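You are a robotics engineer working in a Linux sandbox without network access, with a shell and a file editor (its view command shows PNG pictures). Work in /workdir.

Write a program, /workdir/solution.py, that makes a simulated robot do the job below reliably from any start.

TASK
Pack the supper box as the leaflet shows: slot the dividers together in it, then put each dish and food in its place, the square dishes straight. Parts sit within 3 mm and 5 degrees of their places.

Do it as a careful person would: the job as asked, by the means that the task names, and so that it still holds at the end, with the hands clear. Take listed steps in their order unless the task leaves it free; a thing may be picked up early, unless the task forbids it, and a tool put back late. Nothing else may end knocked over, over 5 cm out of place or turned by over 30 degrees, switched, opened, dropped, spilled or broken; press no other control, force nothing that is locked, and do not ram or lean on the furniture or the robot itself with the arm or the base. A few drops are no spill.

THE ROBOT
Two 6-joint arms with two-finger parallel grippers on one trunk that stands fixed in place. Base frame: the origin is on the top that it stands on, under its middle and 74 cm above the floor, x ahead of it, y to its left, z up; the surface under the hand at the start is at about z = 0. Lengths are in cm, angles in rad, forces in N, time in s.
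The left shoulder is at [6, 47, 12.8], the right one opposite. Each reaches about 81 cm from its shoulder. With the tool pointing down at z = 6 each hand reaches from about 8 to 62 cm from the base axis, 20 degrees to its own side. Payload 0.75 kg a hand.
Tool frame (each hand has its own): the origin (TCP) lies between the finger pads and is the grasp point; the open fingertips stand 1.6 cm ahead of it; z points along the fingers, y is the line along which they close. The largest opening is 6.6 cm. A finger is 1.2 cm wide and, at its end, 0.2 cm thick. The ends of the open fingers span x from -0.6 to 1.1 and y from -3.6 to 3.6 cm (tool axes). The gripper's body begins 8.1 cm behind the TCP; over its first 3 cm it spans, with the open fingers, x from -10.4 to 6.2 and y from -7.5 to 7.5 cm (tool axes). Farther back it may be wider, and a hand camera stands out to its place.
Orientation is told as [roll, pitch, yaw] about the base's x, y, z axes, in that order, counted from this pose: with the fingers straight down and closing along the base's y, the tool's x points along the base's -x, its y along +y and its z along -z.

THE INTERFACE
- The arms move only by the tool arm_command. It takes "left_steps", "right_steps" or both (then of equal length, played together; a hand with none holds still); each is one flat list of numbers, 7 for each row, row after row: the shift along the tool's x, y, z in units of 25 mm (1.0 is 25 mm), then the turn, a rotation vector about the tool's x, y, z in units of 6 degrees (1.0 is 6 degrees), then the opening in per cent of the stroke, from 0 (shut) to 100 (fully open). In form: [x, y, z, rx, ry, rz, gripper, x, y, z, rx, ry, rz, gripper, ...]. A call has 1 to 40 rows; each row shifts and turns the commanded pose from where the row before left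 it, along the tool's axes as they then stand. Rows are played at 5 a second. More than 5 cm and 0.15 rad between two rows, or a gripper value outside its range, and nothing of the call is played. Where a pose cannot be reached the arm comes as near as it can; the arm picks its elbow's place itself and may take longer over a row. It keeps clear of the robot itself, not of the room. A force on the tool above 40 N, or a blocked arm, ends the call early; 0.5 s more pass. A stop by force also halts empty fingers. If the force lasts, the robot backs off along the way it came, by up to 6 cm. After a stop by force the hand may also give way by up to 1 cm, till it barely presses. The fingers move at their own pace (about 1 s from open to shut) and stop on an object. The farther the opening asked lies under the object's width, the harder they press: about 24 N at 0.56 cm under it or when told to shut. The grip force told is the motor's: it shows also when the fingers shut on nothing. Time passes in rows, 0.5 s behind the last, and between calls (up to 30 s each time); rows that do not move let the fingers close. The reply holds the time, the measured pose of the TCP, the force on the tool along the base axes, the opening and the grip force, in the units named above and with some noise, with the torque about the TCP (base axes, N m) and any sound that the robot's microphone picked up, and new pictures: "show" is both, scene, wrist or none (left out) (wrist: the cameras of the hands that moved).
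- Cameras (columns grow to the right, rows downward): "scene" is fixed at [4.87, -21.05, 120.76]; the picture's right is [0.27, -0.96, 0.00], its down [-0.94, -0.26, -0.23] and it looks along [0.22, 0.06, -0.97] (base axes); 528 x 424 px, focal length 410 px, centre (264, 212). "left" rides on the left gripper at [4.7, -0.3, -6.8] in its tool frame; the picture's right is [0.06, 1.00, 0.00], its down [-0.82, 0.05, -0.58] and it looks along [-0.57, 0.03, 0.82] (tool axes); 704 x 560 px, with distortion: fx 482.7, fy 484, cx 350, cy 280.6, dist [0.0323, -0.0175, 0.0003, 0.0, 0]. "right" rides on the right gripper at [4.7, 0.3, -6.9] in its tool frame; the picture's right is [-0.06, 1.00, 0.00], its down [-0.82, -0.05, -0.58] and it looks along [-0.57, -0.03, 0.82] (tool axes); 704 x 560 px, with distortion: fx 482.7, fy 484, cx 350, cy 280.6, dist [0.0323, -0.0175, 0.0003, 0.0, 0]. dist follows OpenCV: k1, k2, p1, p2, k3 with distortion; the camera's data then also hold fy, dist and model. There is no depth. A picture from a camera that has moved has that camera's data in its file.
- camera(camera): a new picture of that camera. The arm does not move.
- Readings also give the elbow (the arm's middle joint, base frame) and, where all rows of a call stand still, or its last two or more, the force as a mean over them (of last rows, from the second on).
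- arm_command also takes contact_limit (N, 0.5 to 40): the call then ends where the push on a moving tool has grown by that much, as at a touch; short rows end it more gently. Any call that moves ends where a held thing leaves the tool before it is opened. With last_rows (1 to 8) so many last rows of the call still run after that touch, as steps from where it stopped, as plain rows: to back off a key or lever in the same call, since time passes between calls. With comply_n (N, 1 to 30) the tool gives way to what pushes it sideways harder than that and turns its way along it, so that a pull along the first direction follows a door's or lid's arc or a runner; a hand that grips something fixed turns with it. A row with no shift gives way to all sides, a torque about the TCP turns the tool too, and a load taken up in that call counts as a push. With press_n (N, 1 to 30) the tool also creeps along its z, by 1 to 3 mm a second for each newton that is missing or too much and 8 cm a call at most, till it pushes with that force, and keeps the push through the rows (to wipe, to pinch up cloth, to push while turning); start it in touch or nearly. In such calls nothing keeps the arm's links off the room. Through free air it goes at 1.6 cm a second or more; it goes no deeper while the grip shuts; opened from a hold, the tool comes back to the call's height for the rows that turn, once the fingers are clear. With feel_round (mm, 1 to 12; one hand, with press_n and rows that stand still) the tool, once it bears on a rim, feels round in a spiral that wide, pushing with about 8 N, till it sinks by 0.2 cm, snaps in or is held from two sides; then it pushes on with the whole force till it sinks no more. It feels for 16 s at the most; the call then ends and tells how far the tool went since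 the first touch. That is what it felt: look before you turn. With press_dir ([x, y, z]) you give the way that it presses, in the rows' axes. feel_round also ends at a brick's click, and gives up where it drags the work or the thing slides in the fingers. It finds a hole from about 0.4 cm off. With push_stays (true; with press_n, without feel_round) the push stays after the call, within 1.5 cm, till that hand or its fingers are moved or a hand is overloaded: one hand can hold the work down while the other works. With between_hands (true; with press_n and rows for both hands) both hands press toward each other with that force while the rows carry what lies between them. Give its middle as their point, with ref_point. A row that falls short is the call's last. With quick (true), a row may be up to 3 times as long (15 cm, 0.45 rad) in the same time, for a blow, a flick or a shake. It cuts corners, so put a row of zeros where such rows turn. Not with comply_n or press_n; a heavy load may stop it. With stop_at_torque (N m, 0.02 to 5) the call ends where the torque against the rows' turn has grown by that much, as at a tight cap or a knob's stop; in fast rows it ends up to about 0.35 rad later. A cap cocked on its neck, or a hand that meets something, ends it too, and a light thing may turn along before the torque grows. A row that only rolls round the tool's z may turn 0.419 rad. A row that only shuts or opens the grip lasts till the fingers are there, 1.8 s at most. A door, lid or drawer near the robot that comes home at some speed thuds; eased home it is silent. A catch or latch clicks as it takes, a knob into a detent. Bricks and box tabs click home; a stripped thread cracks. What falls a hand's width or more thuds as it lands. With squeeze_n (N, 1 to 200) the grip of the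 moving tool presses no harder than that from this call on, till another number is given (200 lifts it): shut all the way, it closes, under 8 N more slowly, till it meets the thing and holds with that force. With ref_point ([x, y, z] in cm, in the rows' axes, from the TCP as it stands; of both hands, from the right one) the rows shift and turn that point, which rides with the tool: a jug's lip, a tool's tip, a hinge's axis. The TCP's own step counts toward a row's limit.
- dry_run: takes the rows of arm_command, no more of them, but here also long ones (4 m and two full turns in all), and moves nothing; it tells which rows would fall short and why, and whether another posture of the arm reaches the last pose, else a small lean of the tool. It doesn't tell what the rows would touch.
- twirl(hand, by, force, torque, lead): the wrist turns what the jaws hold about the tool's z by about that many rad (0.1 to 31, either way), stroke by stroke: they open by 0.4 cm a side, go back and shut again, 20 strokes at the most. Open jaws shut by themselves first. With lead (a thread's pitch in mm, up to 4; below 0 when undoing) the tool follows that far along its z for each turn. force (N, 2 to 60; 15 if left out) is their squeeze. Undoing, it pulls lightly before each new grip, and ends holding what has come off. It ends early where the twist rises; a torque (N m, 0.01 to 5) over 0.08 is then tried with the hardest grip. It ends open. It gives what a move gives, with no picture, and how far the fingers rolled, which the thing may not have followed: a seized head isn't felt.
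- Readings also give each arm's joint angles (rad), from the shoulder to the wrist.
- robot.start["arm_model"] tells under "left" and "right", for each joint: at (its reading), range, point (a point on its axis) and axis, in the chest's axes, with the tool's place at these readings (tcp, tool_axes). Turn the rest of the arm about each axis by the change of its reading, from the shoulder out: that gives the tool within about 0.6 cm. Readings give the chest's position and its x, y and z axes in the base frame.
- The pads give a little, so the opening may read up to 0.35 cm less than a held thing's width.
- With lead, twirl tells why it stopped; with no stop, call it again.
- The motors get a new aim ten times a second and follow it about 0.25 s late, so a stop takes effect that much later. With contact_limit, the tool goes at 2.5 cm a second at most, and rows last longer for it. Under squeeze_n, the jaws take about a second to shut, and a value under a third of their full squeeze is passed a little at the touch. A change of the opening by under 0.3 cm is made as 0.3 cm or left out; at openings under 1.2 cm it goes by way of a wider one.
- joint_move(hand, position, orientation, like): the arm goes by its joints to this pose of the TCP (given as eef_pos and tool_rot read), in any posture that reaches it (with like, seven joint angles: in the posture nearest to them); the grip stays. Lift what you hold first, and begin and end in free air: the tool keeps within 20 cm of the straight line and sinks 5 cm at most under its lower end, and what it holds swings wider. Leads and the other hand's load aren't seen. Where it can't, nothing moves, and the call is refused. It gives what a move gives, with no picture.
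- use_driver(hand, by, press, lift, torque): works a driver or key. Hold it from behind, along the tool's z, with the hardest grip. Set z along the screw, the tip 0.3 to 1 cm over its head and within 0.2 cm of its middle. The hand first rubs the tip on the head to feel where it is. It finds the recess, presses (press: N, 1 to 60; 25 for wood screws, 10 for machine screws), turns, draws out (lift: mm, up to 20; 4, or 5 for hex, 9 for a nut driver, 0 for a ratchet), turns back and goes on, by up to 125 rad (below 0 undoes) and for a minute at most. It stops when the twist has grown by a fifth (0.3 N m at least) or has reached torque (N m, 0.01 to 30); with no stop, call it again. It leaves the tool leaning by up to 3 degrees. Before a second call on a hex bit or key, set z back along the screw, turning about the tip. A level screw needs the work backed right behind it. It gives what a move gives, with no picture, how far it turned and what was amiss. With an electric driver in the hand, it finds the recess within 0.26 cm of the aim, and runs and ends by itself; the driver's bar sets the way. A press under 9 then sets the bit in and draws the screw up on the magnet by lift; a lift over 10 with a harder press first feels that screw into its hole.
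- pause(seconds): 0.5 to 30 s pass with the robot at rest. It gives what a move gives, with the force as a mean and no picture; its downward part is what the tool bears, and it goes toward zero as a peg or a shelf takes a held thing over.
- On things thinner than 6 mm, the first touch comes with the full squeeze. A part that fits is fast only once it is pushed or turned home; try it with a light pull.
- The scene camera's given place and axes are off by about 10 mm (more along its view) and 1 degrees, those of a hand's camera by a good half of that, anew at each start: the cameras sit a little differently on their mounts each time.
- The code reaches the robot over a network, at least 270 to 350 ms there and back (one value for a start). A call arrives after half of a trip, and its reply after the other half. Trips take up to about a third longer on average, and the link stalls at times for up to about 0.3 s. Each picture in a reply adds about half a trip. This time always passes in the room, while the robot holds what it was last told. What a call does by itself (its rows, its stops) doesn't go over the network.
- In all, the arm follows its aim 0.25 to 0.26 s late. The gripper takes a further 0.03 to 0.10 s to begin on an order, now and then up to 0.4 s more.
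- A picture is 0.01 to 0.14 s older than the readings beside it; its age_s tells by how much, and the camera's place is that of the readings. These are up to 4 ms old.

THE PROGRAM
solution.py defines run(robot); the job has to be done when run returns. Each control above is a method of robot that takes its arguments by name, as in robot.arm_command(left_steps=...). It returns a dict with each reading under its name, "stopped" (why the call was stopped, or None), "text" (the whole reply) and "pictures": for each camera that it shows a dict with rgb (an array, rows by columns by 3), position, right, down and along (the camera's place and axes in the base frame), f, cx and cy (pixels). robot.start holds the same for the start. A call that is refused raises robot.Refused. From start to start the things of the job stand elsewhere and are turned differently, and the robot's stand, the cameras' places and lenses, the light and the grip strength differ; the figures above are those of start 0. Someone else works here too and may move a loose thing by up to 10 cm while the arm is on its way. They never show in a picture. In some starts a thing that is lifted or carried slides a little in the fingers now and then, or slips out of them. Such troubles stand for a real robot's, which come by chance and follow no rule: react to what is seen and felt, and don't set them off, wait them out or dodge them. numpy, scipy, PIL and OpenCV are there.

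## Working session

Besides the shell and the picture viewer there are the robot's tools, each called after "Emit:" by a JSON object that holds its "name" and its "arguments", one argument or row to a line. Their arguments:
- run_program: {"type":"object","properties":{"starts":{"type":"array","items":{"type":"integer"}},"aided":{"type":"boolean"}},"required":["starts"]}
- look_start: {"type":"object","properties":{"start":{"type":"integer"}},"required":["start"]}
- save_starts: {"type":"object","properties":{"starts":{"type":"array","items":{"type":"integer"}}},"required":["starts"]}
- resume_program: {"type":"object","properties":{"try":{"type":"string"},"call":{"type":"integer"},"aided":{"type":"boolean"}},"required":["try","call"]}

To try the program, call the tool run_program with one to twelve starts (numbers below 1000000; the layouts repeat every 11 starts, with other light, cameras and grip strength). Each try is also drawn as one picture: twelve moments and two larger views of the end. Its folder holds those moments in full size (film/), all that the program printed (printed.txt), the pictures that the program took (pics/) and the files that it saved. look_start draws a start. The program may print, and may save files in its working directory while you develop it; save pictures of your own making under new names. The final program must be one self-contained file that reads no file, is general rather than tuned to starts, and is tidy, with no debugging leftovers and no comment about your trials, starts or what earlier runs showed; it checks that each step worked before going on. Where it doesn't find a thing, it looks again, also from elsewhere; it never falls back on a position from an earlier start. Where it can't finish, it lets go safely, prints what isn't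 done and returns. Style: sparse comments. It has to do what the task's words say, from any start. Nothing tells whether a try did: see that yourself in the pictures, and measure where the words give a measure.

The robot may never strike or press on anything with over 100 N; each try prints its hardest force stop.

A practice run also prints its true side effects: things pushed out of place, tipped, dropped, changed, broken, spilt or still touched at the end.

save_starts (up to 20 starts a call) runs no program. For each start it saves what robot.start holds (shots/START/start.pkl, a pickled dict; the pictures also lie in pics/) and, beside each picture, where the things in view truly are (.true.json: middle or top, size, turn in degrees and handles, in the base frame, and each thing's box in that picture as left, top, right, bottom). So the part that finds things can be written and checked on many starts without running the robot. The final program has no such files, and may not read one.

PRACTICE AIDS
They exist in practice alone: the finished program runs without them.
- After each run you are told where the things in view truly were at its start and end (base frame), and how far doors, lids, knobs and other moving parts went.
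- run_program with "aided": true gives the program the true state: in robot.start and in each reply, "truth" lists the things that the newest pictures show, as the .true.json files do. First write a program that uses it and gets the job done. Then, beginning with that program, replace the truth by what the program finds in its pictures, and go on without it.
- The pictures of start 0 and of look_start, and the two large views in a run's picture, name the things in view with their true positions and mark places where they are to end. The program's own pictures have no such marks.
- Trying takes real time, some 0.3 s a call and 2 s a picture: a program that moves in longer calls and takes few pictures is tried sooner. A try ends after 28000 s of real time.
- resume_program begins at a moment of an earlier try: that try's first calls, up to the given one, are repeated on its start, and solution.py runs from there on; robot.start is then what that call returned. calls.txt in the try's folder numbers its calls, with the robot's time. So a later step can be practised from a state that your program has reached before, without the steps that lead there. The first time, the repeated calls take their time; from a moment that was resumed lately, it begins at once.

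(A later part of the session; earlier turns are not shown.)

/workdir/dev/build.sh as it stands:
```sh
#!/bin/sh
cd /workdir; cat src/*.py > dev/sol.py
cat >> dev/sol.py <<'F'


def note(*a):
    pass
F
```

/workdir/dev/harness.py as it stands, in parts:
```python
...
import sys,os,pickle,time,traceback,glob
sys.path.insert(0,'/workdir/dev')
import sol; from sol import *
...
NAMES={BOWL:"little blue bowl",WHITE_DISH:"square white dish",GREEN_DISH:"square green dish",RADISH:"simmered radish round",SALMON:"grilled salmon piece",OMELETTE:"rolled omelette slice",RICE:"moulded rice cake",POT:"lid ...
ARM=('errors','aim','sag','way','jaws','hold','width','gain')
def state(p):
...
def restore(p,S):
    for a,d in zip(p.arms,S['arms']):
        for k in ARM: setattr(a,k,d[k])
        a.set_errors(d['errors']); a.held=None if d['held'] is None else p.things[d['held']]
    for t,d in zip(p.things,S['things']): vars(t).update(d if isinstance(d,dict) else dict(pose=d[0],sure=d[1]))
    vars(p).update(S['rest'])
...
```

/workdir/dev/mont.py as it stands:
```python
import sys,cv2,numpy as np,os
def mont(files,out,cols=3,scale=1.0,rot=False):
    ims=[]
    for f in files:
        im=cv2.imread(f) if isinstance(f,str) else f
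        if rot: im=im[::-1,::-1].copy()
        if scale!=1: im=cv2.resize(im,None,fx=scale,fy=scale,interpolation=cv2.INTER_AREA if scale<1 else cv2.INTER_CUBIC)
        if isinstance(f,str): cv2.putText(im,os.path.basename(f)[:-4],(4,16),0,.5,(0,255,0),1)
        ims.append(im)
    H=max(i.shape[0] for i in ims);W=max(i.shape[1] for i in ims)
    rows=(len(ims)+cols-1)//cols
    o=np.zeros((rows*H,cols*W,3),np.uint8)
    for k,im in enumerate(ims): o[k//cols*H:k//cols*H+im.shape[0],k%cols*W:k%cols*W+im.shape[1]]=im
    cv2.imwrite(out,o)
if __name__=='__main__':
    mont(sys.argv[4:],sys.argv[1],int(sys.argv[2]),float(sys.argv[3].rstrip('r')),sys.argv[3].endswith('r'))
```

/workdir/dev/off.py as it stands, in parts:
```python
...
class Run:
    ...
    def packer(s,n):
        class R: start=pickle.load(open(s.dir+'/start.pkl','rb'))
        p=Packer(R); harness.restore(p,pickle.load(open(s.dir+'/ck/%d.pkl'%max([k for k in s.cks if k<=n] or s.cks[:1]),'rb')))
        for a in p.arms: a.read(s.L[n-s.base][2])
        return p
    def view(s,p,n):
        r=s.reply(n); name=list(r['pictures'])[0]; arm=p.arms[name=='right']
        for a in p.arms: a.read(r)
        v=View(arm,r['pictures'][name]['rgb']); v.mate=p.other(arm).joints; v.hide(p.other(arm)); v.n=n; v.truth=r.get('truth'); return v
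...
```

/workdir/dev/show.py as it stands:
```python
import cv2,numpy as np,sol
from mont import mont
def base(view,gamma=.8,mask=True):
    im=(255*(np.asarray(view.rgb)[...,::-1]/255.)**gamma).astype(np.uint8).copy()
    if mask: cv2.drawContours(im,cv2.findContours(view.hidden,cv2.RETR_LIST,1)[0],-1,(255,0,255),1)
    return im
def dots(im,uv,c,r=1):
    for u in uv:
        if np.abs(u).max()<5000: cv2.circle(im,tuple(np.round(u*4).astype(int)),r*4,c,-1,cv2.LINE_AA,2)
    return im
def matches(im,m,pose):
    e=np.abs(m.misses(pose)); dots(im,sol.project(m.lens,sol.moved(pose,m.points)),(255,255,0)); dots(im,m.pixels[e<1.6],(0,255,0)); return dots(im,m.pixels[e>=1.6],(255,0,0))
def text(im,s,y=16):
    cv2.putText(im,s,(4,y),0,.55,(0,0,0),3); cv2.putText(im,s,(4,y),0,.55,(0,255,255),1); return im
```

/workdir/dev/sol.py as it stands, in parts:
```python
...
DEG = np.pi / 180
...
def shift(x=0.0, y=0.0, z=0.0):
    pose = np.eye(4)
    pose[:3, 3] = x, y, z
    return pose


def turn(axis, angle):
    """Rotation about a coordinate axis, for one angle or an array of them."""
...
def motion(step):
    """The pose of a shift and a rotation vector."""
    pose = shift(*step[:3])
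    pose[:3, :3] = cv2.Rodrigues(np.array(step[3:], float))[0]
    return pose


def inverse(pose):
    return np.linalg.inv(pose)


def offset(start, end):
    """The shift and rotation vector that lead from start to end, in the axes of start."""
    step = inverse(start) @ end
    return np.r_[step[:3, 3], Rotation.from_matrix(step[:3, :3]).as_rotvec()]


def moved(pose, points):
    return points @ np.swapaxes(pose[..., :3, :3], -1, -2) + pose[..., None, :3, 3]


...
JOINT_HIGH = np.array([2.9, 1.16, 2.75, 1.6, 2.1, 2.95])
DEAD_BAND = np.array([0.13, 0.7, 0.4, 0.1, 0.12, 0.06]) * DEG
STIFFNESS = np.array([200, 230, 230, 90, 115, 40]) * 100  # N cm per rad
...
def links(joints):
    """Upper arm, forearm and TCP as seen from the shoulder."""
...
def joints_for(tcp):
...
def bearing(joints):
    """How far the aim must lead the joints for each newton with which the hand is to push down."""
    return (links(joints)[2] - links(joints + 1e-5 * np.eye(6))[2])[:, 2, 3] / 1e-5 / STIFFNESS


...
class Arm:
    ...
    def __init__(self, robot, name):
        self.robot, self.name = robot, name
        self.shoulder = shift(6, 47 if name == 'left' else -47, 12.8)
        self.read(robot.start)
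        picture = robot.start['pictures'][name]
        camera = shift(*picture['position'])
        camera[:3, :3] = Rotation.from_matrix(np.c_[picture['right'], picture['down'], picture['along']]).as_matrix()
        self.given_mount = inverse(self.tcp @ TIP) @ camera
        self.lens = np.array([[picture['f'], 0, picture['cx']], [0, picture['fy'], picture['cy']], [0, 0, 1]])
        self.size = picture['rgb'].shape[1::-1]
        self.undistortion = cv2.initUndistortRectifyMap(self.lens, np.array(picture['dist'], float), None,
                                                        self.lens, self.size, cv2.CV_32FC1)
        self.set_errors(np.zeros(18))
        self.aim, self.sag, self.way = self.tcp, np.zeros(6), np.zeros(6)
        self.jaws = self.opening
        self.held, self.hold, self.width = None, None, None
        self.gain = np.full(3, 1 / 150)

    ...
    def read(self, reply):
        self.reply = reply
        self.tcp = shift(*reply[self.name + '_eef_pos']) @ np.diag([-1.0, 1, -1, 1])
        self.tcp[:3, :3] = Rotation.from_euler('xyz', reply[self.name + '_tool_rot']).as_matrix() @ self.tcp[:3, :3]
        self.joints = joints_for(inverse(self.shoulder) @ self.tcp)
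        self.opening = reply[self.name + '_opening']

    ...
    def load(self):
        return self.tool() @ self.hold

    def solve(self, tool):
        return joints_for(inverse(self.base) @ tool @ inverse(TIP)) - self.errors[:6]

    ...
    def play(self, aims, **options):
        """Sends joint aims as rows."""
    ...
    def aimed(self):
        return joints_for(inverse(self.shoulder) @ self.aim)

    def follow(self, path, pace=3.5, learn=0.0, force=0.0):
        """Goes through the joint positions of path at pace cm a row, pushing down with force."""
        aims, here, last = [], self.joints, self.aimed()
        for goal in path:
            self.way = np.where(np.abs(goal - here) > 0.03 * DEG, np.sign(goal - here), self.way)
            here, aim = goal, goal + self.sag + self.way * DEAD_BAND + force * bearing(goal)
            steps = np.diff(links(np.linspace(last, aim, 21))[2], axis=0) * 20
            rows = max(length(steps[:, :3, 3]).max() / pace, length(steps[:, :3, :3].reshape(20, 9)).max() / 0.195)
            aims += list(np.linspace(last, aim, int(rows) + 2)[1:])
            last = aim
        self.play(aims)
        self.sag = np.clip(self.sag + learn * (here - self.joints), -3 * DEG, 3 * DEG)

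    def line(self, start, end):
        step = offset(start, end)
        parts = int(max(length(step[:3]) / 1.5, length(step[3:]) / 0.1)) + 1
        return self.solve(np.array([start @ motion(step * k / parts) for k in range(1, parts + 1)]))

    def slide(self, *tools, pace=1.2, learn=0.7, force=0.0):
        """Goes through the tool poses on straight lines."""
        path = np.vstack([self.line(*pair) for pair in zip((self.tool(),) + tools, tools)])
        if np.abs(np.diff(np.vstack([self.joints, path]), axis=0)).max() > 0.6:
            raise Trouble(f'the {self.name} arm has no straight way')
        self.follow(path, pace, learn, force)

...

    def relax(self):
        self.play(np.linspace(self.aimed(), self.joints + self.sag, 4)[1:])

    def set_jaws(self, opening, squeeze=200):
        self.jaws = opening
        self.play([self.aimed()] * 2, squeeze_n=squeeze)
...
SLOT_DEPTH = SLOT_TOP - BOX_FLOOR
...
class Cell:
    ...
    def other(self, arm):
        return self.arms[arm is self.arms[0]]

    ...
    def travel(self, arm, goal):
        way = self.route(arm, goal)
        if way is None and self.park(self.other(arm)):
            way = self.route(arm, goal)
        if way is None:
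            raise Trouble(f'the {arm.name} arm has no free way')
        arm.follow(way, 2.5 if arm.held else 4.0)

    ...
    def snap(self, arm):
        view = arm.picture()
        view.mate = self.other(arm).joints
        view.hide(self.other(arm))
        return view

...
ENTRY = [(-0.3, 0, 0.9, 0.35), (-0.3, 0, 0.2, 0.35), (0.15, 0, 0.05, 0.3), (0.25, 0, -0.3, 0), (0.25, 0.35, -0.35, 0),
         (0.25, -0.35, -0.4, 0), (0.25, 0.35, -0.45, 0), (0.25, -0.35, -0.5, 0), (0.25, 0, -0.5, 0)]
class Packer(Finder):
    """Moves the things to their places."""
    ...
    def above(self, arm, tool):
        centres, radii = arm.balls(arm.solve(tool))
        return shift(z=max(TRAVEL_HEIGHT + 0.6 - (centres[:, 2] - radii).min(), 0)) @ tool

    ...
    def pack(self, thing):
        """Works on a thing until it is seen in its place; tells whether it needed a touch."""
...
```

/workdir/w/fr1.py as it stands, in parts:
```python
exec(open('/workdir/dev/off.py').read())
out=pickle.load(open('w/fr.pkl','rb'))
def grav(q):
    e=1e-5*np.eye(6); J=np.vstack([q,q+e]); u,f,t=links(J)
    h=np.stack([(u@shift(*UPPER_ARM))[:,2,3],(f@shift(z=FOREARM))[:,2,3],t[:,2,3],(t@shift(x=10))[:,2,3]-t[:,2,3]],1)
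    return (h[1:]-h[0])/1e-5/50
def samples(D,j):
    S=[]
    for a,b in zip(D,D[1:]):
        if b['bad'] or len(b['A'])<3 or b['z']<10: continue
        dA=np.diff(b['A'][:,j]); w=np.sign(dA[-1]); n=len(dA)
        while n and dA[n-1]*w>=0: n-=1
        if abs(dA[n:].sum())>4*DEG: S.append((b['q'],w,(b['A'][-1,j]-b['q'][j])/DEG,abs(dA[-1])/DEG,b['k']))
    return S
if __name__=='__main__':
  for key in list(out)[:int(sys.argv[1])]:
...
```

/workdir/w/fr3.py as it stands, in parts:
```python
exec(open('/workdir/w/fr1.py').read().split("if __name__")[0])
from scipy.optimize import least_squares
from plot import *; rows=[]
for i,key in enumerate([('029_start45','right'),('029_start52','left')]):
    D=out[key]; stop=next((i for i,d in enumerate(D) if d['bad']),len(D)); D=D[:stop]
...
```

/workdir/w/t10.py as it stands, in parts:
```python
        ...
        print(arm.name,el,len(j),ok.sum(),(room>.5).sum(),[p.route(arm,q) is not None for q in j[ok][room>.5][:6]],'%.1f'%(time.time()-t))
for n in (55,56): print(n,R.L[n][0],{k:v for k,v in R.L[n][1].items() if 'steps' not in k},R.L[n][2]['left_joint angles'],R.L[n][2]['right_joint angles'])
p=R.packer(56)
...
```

View /workdir/w/v1.png

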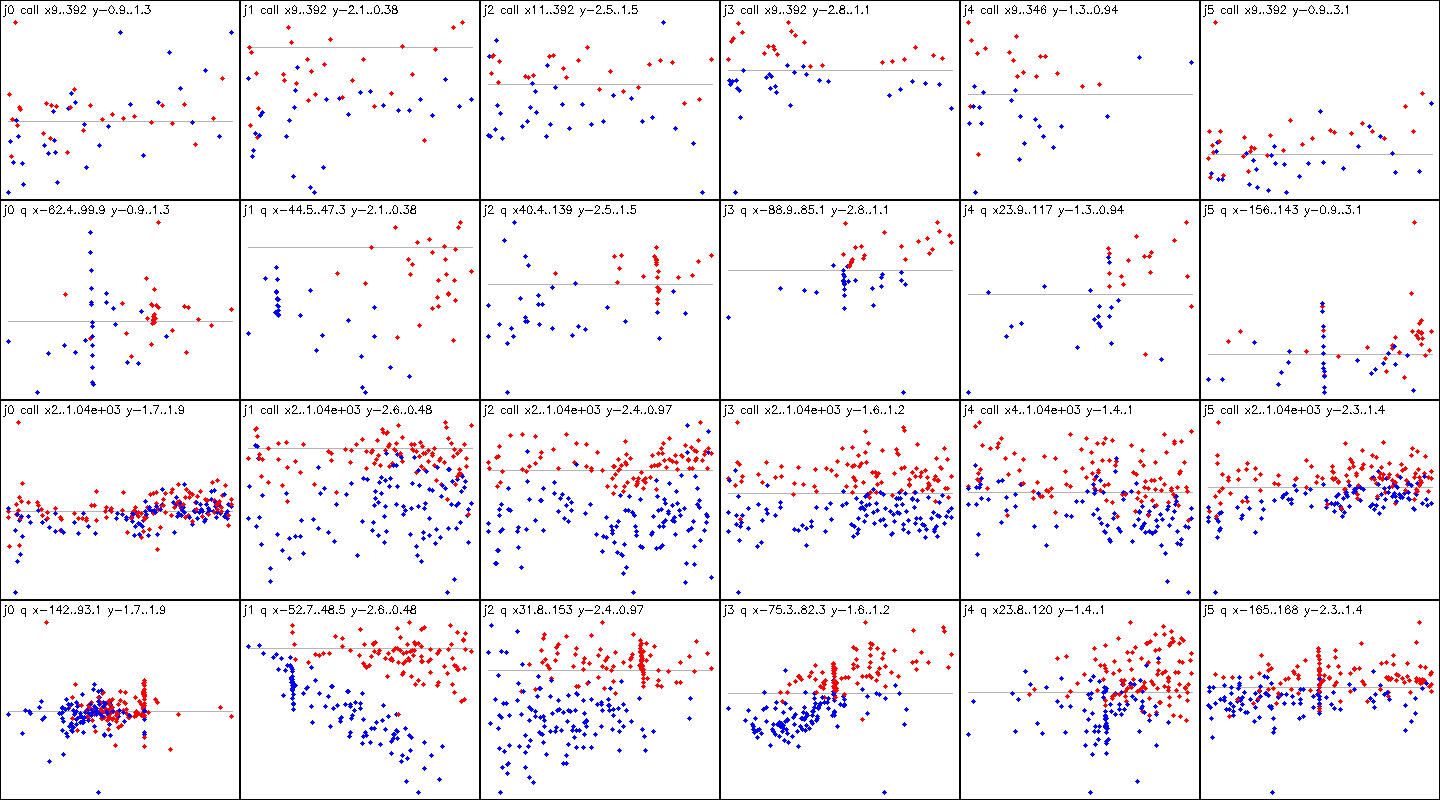

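```bash
cd /workdir; cp -r src w/src_029; cat > w/e19.py <<'E'
import sys; sys.path.insert(0,'/workdir/dev'); from ed import *
sub('20',"DEAD_BAND = np.array([0.13, 0.7, 0.4, 0.1, 0.12, 0.06]) * DEG","SWING = np.array([0.5, 1.8, -2.0, 0.9, 0.9, 0.7]) * DEG")
sub('20',"self.aim, self.sag, self.way = self.tcp, np.zeros(6), np.zeros(6)","self.aim, self.sag, self.band, self.way = self.tcp, np.zeros(6), np.zeros(6), np.zeros(6)")
cut('20',"        aims, here, last = [], self.joints, self.aimed()","            steps = np.diff(","""        aims, here, last = [], self.joints, self.aimed()
        for goal in path:
            way = np.where(np.abs(goal - here) > 0.03 * DEG, np.sign(goal - here), self.way)
            lead = self.sag + way * self.band + force * bearing(goal)
            if (way != self.way).any():
                aims.append(last := here + lead)
            here, aim, self.way = goal, goal + lead, way
""")
sub('20',"""    def line(self""",'''    def swing(self):
        """Moves the joints slowly to and fro, which shows the middle and the width of their dead bands here."""
        middle, leads = self.joints + self.sag, []
        for way in (1, -1):
            self.play(np.linspace(self.aimed(), middle + way * SWING, 8)[1:])
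            leads.append(self.aimed() - self.joints)
        self.sag, self.band, self.way = np.mean(leads, 0), np.abs(leads[0] - leads[1]) / 2, -np.sign(SWING)
        note('swing', self.name, self.sag / DEG, self.band / DEG)

    def line(self''')
sub('20',"""    def relax(self):
        self.play(np.linspace(self.aimed(), self.joints + self.sag, 4)[1:])
""",'''    def relax(self):
        """Aims at the middle of the dead bands, where the joints neither push nor creep."""
        self.play(np.linspace(self.aimed(), self.joints + self.sag, 4)[1:])
        self.way = np.zeros(6)
''')
sub('60',"        view.mate = ","        self.other(arm).read(arm.reply)\n        view.mate = ")
E
python3 w/e19.py; sh dev/build.sh; sed -i "s/ARM=('errors','aim','sag','way'/ARM=('errors','aim','sag','band','way'/; s/for k in ARM: setattr(a,k,d\[k\])/for k in ARM: setattr(a,k,d.get(k,np.zeros(6)))/" dev/harness.py
cat > dev/x3.py <<'E'
import sol; from sol import *
def insert(self, arm, place):
    note=sol.note
    thing, outward = arm.held, np.sign((place - arm.shoulder)[:2, 3] @ place[:2, 0])
    hover, *entry = [place @ shift(outward * along, across, SLOT_DEPTH + height+2) @ turn(Y, outward * dip / thing.ends[1, 0])
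                     for along, across, height, dip in ENTRY]
    self.travel(arm, arm.solve(shift(z=1)@self.above(arm, hover @ inverse(arm.hold))))
    arm.swing(); arm.swing(); arm.swing()
    E=lambda p:(moved(inverse(place) @ p, thing.ends) - thing.ends)
    for e in [hover,hover]+entry+[hover,hover]+entry[:3]:
        q=arm.joints; arm.slide(e @ inverse(arm.hold), learn=0.0, pace=0.25); g=arm.solve(e @ inverse(arm.hold))
        note('X err',E(arm.load())-E(e),'asked',(g-q)/DEG,'qerr',(arm.joints-g)/DEG)
    a=E(arm.load()); arm.relax(); note('X relax',E(arm.load())-a); arm.read(arm.robot.pause(seconds=15)); note('X creep',E(arm.load())-a)
    raise KeyboardInterrupt
def body(p):
    Packer.insert=insert
    try: p.pack(p.things[0])
    except KeyboardInterrupt: pass
E
grep -n "def \|__getattr__" dev/rec.py | head -20
```

```text
3:def pack(r):
5:def unpack(r):
8:    def __init__(s,robot,name='rec.pkl'):
11:    def note(s,r):
14:    def __getattr__(s,name):
16:        def call(**k):
19:def load(path):
28:    def __init__(s,path,strict=True):
31:    def __getattr__(s,name):
33:        def call(**k):
```

Emit:
{"name": "resume_program", "arguments": {
  "try": "029_start44",
  "call": 107,
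  "aided": true
}}

```text
start 44: the program ran to its end; ended at 361 s after 24 calls; force stops 0; side effects: sb long is still touched; picture: runs/031_start44/film.png
truly, at the start (base frame, cm): lacquer supper box middle [37.7, -15.2, 2.2], turned -67.0 degrees; long divider middle [43.4, 18.2, 2.4], turned -99.0 degrees; short divider middle [34.5, 19.6, 2.4], turned -99.0 degrees; short divider middle [38.9, 18.9, 2.4], turned -99.0 degrees; little blue bowl middle [11.2, 3.5, 1.3], turned -157.0 degrees; square white dish middle [3.3, 16.6, 0.9], turned 41.0 degrees; square green dish middle [17.5, 17.6, 0.9], turned -172.0 degrees; simmered radish round middle [49.9, -35.9, 1.6], turned -104.0 degrees; grilled salmon piece middle [47.9, -42.1, 1.2], turned 10.0 degrees; rolled omelette slice middle [29.3, -63.6, 1.2], turned 0.0 degrees; moulded rice cake middle [20.5, -58.0, 1.9], turned 84.0 degrees; lidded soy pot middle [35.1, -45.0, 3.7], turned 158.0 degrees; pink bean sweet middle [42.5, -61.2, 1.6], turned -164.0 degrees; food board middle [32.4, -46.0, 0.6], turned -90.0 degrees; pickled plums jar middle [68.9, 44.0, 4.3], turned -78.0 degrees; rice seasoning jar middle [67.7, 35.0, 4.8], turned -96.0 degrees
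truly, at the end (base frame, cm): lacquer supper box middle [37.7, -15.2, 2.2], turned -67.0 degrees; long divider middle [37.7, -15.5, 7.9], turned -67.0 degrees; short divider middle [34.3, 19.6, 2.4], turned -99.0 degrees; short divider middle [38.8, 18.9, 2.4], turned -99.0 degrees; little blue bowl middle [11.2, 3.5, 1.3], turned -157.0 degrees; square white dish middle [3.3, 16.6, 0.9], turned 41.0 degrees; square green dish middle [17.5, 17.6, 0.9], turned -172.0 degrees; simmered radish round middle [49.9, -35.9, 1.6], turned -104.0 degrees; grilled salmon piece middle [47.9, -42.1, 1.2], turned 10.0 degrees; moulded rice cake middle [20.5, -58.0, 1.9], turned 84.0 degrees; lidded soy pot middle [35.1, -45.0, 3.7], turned 158.0 degrees; pink bean sweet middle [42.5, -61.2, 1.6], turned -164.0 degrees; food board middle [32.4, -46.0, 0.6], turned -90.0 degrees; leaflet middle [65.6, -13.1, 13.3], turned -90.0 degrees; divider rack middle [38.8, 18.9, 0.8], turned -99.0 degrees
```

```bash
cd /workdir; grep " X \|CRASH\|swing" $(ls -d runs/* | tail -1)/log.txt | cut -d' ' -f1,4- | cut -c1-220
```

```text
110 swing left [ 0. -1.65 0.73 -1.07 -0.79 0.05] [0.11 0.96 0.38 0.09 0.08 0.08]
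112 swing left [-0.15 -1.46 0.39 -0.55 -0.63 -0.21] [0.09 1.03 0.34 0.29 0. 0.06]
114 swing left [ 0.01 -1.35 0.02 -0.91 -0.23 0.1 ] [0.07 0.95 0.36 0.41 0.04 0.07]
115 X err [[-0.11 0.06 0.01] [-0.11 -0. -0.19]] asked [ 1.4 1.36 -0.97 1.31 -2.84 2.32] qerr [ 0.01 0.1 -0.19 0.07 0.5 0.13]
116 X err [[-0.18 -0.13 0.04] [-0.18 -0.02 -0.22]] asked [-0.01 -0.1 0.19 -0.07 -0.5 -0.13] qerr [ 0. -0. -0.05 -0.14 0.61 -0.35]
117 X err [[-0.12 0.16 -0.14] [-0.13 0.23 -0.44]] asked [-0. 0.17 1.08 0.06 -1.8 0.46] qerr [ 0.02 0.35 -0.37 0.62 0.61 -0.28]
118 X err [[-0.08 0.06 -0. ] [-0.08 0.14 -0.17]] asked [-0.06 1.05 -1.91 -0.57 0.06 0.18] qerr [ 0.07 0.15 -0.27 0.13 0.46 -0.18]
119 X err [[-0.01 -0.02 0.05] [-0.01 0.15 -0.02]] asked [-0.04 -0.94 2.99 -0.47 -3.66 0.54] qerr [ 0.02 0.11 -0.29 0.19 0.32 -0.51]
120 X err [[-0.06 -0.1 0.12] [-0.06 -0.01 0.11]] asked [ 0.33 0.01 0.17 -0.51 -0.28 1. ] qerr [-0.04 -0.21 0.17 0.04 0.07 -0.31]
121 X err [[-0.07 0.28 0. ] [-0.07 0.39 -0.11]] asked [-0.66 0.04 0.26 0.59 -0.37 -0.66] qerr [ 0.14 0.07 -0.13 0.59 0.26 -0.23]
122 X err [[-0.04 -0.03 0.1 ] [-0.04 -0.03 0.09]] asked [ 0.56 0.14 -0.17 -1.22 -0.12 1.22] qerr [ 0.07 -0.12 0.03 -0.37 0.15 0.12]
123 X err [[-0.07 0.27 0.01] [-0.07 0.31 0. ]] asked [-0.77 -0.05 0.4 1. -0.46 -1.09] qerr [ 0.2 -0.15 0.27 0.13 -0.11 0.15]
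124 X err [[-0.03 -0.09 0.09] [-0.03 -0.06 0.1 ]] asked [ 0.15 0.24 -0.44 -0.45 0.22 0.34] qerr [ 0.04 -0.14 0.1 -0.4 0.05 0.03]
125 X err [[-0. 0.1 -0.01] [-0. 0.06 0.04]] asked [-0.04 -0.7 -1.82 0.79 4. -0.42] qerr [ 0.01 -0.12 0.25 0.18 -0.25 0.14]
126 X err [[-0.04 -0.03 0.06] [-0.04 -0.12 0.07]] asked [-0.01 0.12 -0.25 -0.18 0.25 -0.14] qerr [ 0.02 -0.18 0.23 -0.35 -0.06 0.29]
127 X err [[-0.05 0.02 0.1 ] [-0.05 -0.01 0.01]] asked [-0.02 0.34 0.8 0.27 -1.13 -0.18] qerr [ 0.03 0.02 -0.22 -0.07 0.4 0.1 ]
128 X err [[-0.03 0.23 0.08] [-0.04 0.14 -0.07]] asked [-0.06 1.38 -2.06 0.11 0.27 -0.2 ] qerr [ 0.09 0.29 -0.7 0.25 0.72 0.3 ]
129 X err [[-0.03 -0.07 0.07] [-0.03 -0.16 -0.13]] asked [-0.06 -1.08 3.42 -0.6 -3.92 0.05] qerr [ 0.07 0.38 -0.84 -0.62 0.96 0.32]
130 X relax [[-0.03 -0.01 0.05] [-0.03 -0.01 0.05]]
131 X creep [[0.07 0.04 0.21] [0.07 0.02 0.35]]
```

```bash
cd /workdir; cat > w/fr4.py <<'E'
exec(open('/workdir/w/fr1.py').read().split("out=pickle")[0])
src=open('/workdir/w/fr1.py').read(); exec(src[src.index('def grav'):src.index('if __name__')])
from scipy.optimize import least_squares
R=Run('029_start45'); p=R.packer(R.cks[0]); a=p.arms[1]
d=[]
for k in range(0,400):
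    r=R.L[k][2]; a.read(r); d.append((np.array(r['right_joint angles'])[[0,1,3,4,5,6]]-a.joints)/DEG)
d=np.array(d); print(d[::60]); print('mean',np.median(d,0),'sd',d.std(0))
def build(f):
    a.read(R.L[0][2]); aim=a.tcp; D=[]
    for k in range(1,len(R.L)):
        nm,kw,r=R.L[k][:3]; st=kw.get(a.name+'_steps'); A=[aim]
        for row in np.reshape(st or [],(-1,7)): A.append(A[-1]@motion(f(row[:6])))
        aim=A[-1]; a.read(r)
        D.append(dict(k=k,q=a.joints,A=joints_for(inverse(a.shoulder)@np.array(A)),bad=False,z=a.tcp[2,3]))
    return D
def ev(D):
    S=[samples(D,j) for j in range(6)]; byk={d['k']:d for d in D}
    A=[np.array([byk[x[4]]['A'][-1] for x in s]) for s in S]; Q=[np.array([x[0] for x in s]) for s in S]; W=[np.array([x[1] for x in s]) for s in S]
    G=[np.array([grav(x[0])[j] for x in s]) for j,s in enumerate(S)]; T=[links(a)[2] for a in A]; T0=links(D[0]['A'][0])[2]
    def res(e,full=False):
        E=T0@motion(e*[1,1,1,DEG,DEG,DEG])@inverse(T0); R=[]
        for j in range(6):
            y=(joints_for(E@T[j])-Q[j])[:,j]/DEG; w=W[j]; X=np.c_[w,G[j][:,2],np.abs(G[j][:,2])*w]
            c=np.linalg.lstsq(X,y,rcond=1e-4)[0]; R.append(y-X@c)
        return R if full else np.concatenate(R)
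    e=least_squares(res,np.zeros(6),loss='soft_l1',f_scale=.1).x; return e,np.array([np.std(r) for r in res(e,True)])
for name,f in dict(plain=lambda r:r*ROW_UNITS,u2=lambda r:np.round(r,2)*ROW_UNITS,u3=lambda r:np.round(r,3)*ROW_UNITS,
    rad3=lambda r:np.r_[np.round(r[:3]*2.5,2),np.round(r[3:]*6*DEG,3)],s105=lambda r:r*([2.5]*3+[.105]*3),s1047=lambda r:r*([2.5]*3+[.1047]*3)).items(): print(name,*ev(build(f)))
print(R.L[50][2]['text'][:900])
E
python3 w/fr4.py
```

```text
[[-0.03 -0.01  0.13  0.03 -0.04 -0.02]
 [ 0.05  0.03 -0.07 -0.01  0.17 -0.07]
 [-0.06 -0.05  0.2   0.07 -0.01 -0.15]
 [ 0.01  0.06  0.02  0.03 -0.01 -0.02]
 [-0.07 -0.07  0.12  0.05 -0.21 -0.04]
 [ 0.01  0.04  0.04  0.02  0.01 -0.06]
 [-0.07 -0.01  0.07  0.07 -0.12 -0.13]]
mean [ 0.    0.02 -0.01  0.01  0.02 -0.06] sd [0.05 0.05 0.07 0.08 0.08 0.08]
plain [ 0.21 -0.19 -0.66 -0.84 -0.49 -0.07] [0.42 0.37 0.6  0.39 0.38 0.56]
u2 [ 0.27 -0.2  -0.58 -0.71 -0.39 -0.16] [0.7  0.56 0.89 0.46 0.46 0.92]
u3 [ 0.21 -0.19 -0.65 -0.79 -0.48 -0.04] [0.42 0.36 0.58 0.42 0.38 0.57]
rad3 [-0.13 -0.04 -0.61 -0.8  -0.47  0.48] [0.51 0.52 0.86 0.63 0.47 0.8 ]
s105 [ 0.38 -0.24 -0.71 -0.93 -0.47 -0.16] [0.54 0.47 0.77 0.51 0.47 0.76]
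s1047 [ 0.2  -0.18 -0.65 -0.83 -0.49 -0.07] [0.41 0.36 0.6  0.39 0.37 0.54]
time_s: 128.8
left_eef_pos: [45.56, 17.77, 36.86]
left_tool_rot: [-0.118, 0.941, 1.283]
left_ft_force: [-5.0, 2.4, -3.7]
left_mean force: [-4.28, 0.92, -2.86]
left_wrist_torque: [-0.07, 0.0, 0.08]
left_opening: 6.6
left_grip_force: 0.0
left_joint angles: [0.305, 0.33, 0.0, 0.925, 0.93, 1.627, 1.834]
left_elbow: [20.7, 42.41, 39.2]
right_eef_pos: [29.93, -47.07, 25.39]
right_tool_rot: [0.014, -0.234, -0.005]
right_ft_force: [0.1, -0.4, -0.6]
right_mean force: [0.06, 0.04, -0.01]
right_wrist_torque: [0.0, 0.0, -0.04]
right_opening: 6.6
right_grip_force: 0.0
right_joint angles: [-0.017, -0.546, 0.0, 2.007, 0.017, 1.449, -0.016]
right_elbow: [-4.51, -46.81, 41.51]
left joints allow a turn about the tool's z of: [4.887, -1.222]
chest position: [0.0, -0.01, 12.79]
chest axes: [[1.0, 0.0, 0.0], [0.0, 1.0, 0.0], [0.0, 0.0, 1.0]]
```

```bash
cd /workdir; cat > w/fr5.py <<'E'
src=open('/workdir/w/fr4.py').read(); exec(src[:src.index('d=[]')]); exec(src[src.index('def ev'):src.index('for name,f in')])
F=np.diag([-1.,1,-1])
def rnd(T,dp,dr):
    T=T.copy()
    if dp: T[:3,3]=np.round(T[:3,3],dp)
    if dr: T[:3,:3]=Rotation.from_euler('xyz',np.round(Rotation.from_matrix(T[:3,:3]@F).as_euler('xyz'),dr)).as_matrix()@F
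    return T
def build(row_r,call_r):
    a.read(R.L[0][2]); aim=a.tcp.copy(); aim[:3,:3]=F; D=[]
    for k in range(1,len(R.L)):
        nm,kw,r=R.L[k][:3]; st=kw.get(a.name+'_steps'); A=[aim]
        for row in np.reshape(st or [],(-1,7)): A.append(rnd(A[-1]@motion(row[:6]*ROW_UNITS),*row_r))
        aim=rnd(A[-1],*call_r); a.read(r)
        D.append(dict(k=k,q=a.joints,A=joints_for(inverse(a.shoulder)@np.array(A)),bad=False,z=a.tcp[2,3]))
    return D
for rr,cr in (((0,0),(0,0)),((2,3),(0,0)),((2,4),(0,0)),((0,0),(2,3)),((0,0),(1,2)),((0,0),(1,3))): print(rr,cr,*ev(build(rr,cr)))
# the parked posture, again and again
D=build((0,0),(0,0))
for d in D:
    if len(d['A'])>3 and np.abs(d['q']-PARKED).max()<.05: print(d['k'],offset(links(d['A'][-1])[2],links(d['q'])[2])/[1,1,1,DEG,DEG,DEG])
E
python3 w/fr5.py
```

```text
Traceback (most recent call last):
  File "/workdir/w/fr5.py", line 1, in <module>
    src=open('/workdir/w/fr4.py').read(); exec(src[:src.index('d=[]')]); exec(src[src.index('def ev'):src.index('for name,f in')])
                                                                                  ~~~~~~~~~^^^^^^^^^^
ValueError: substring not found
```

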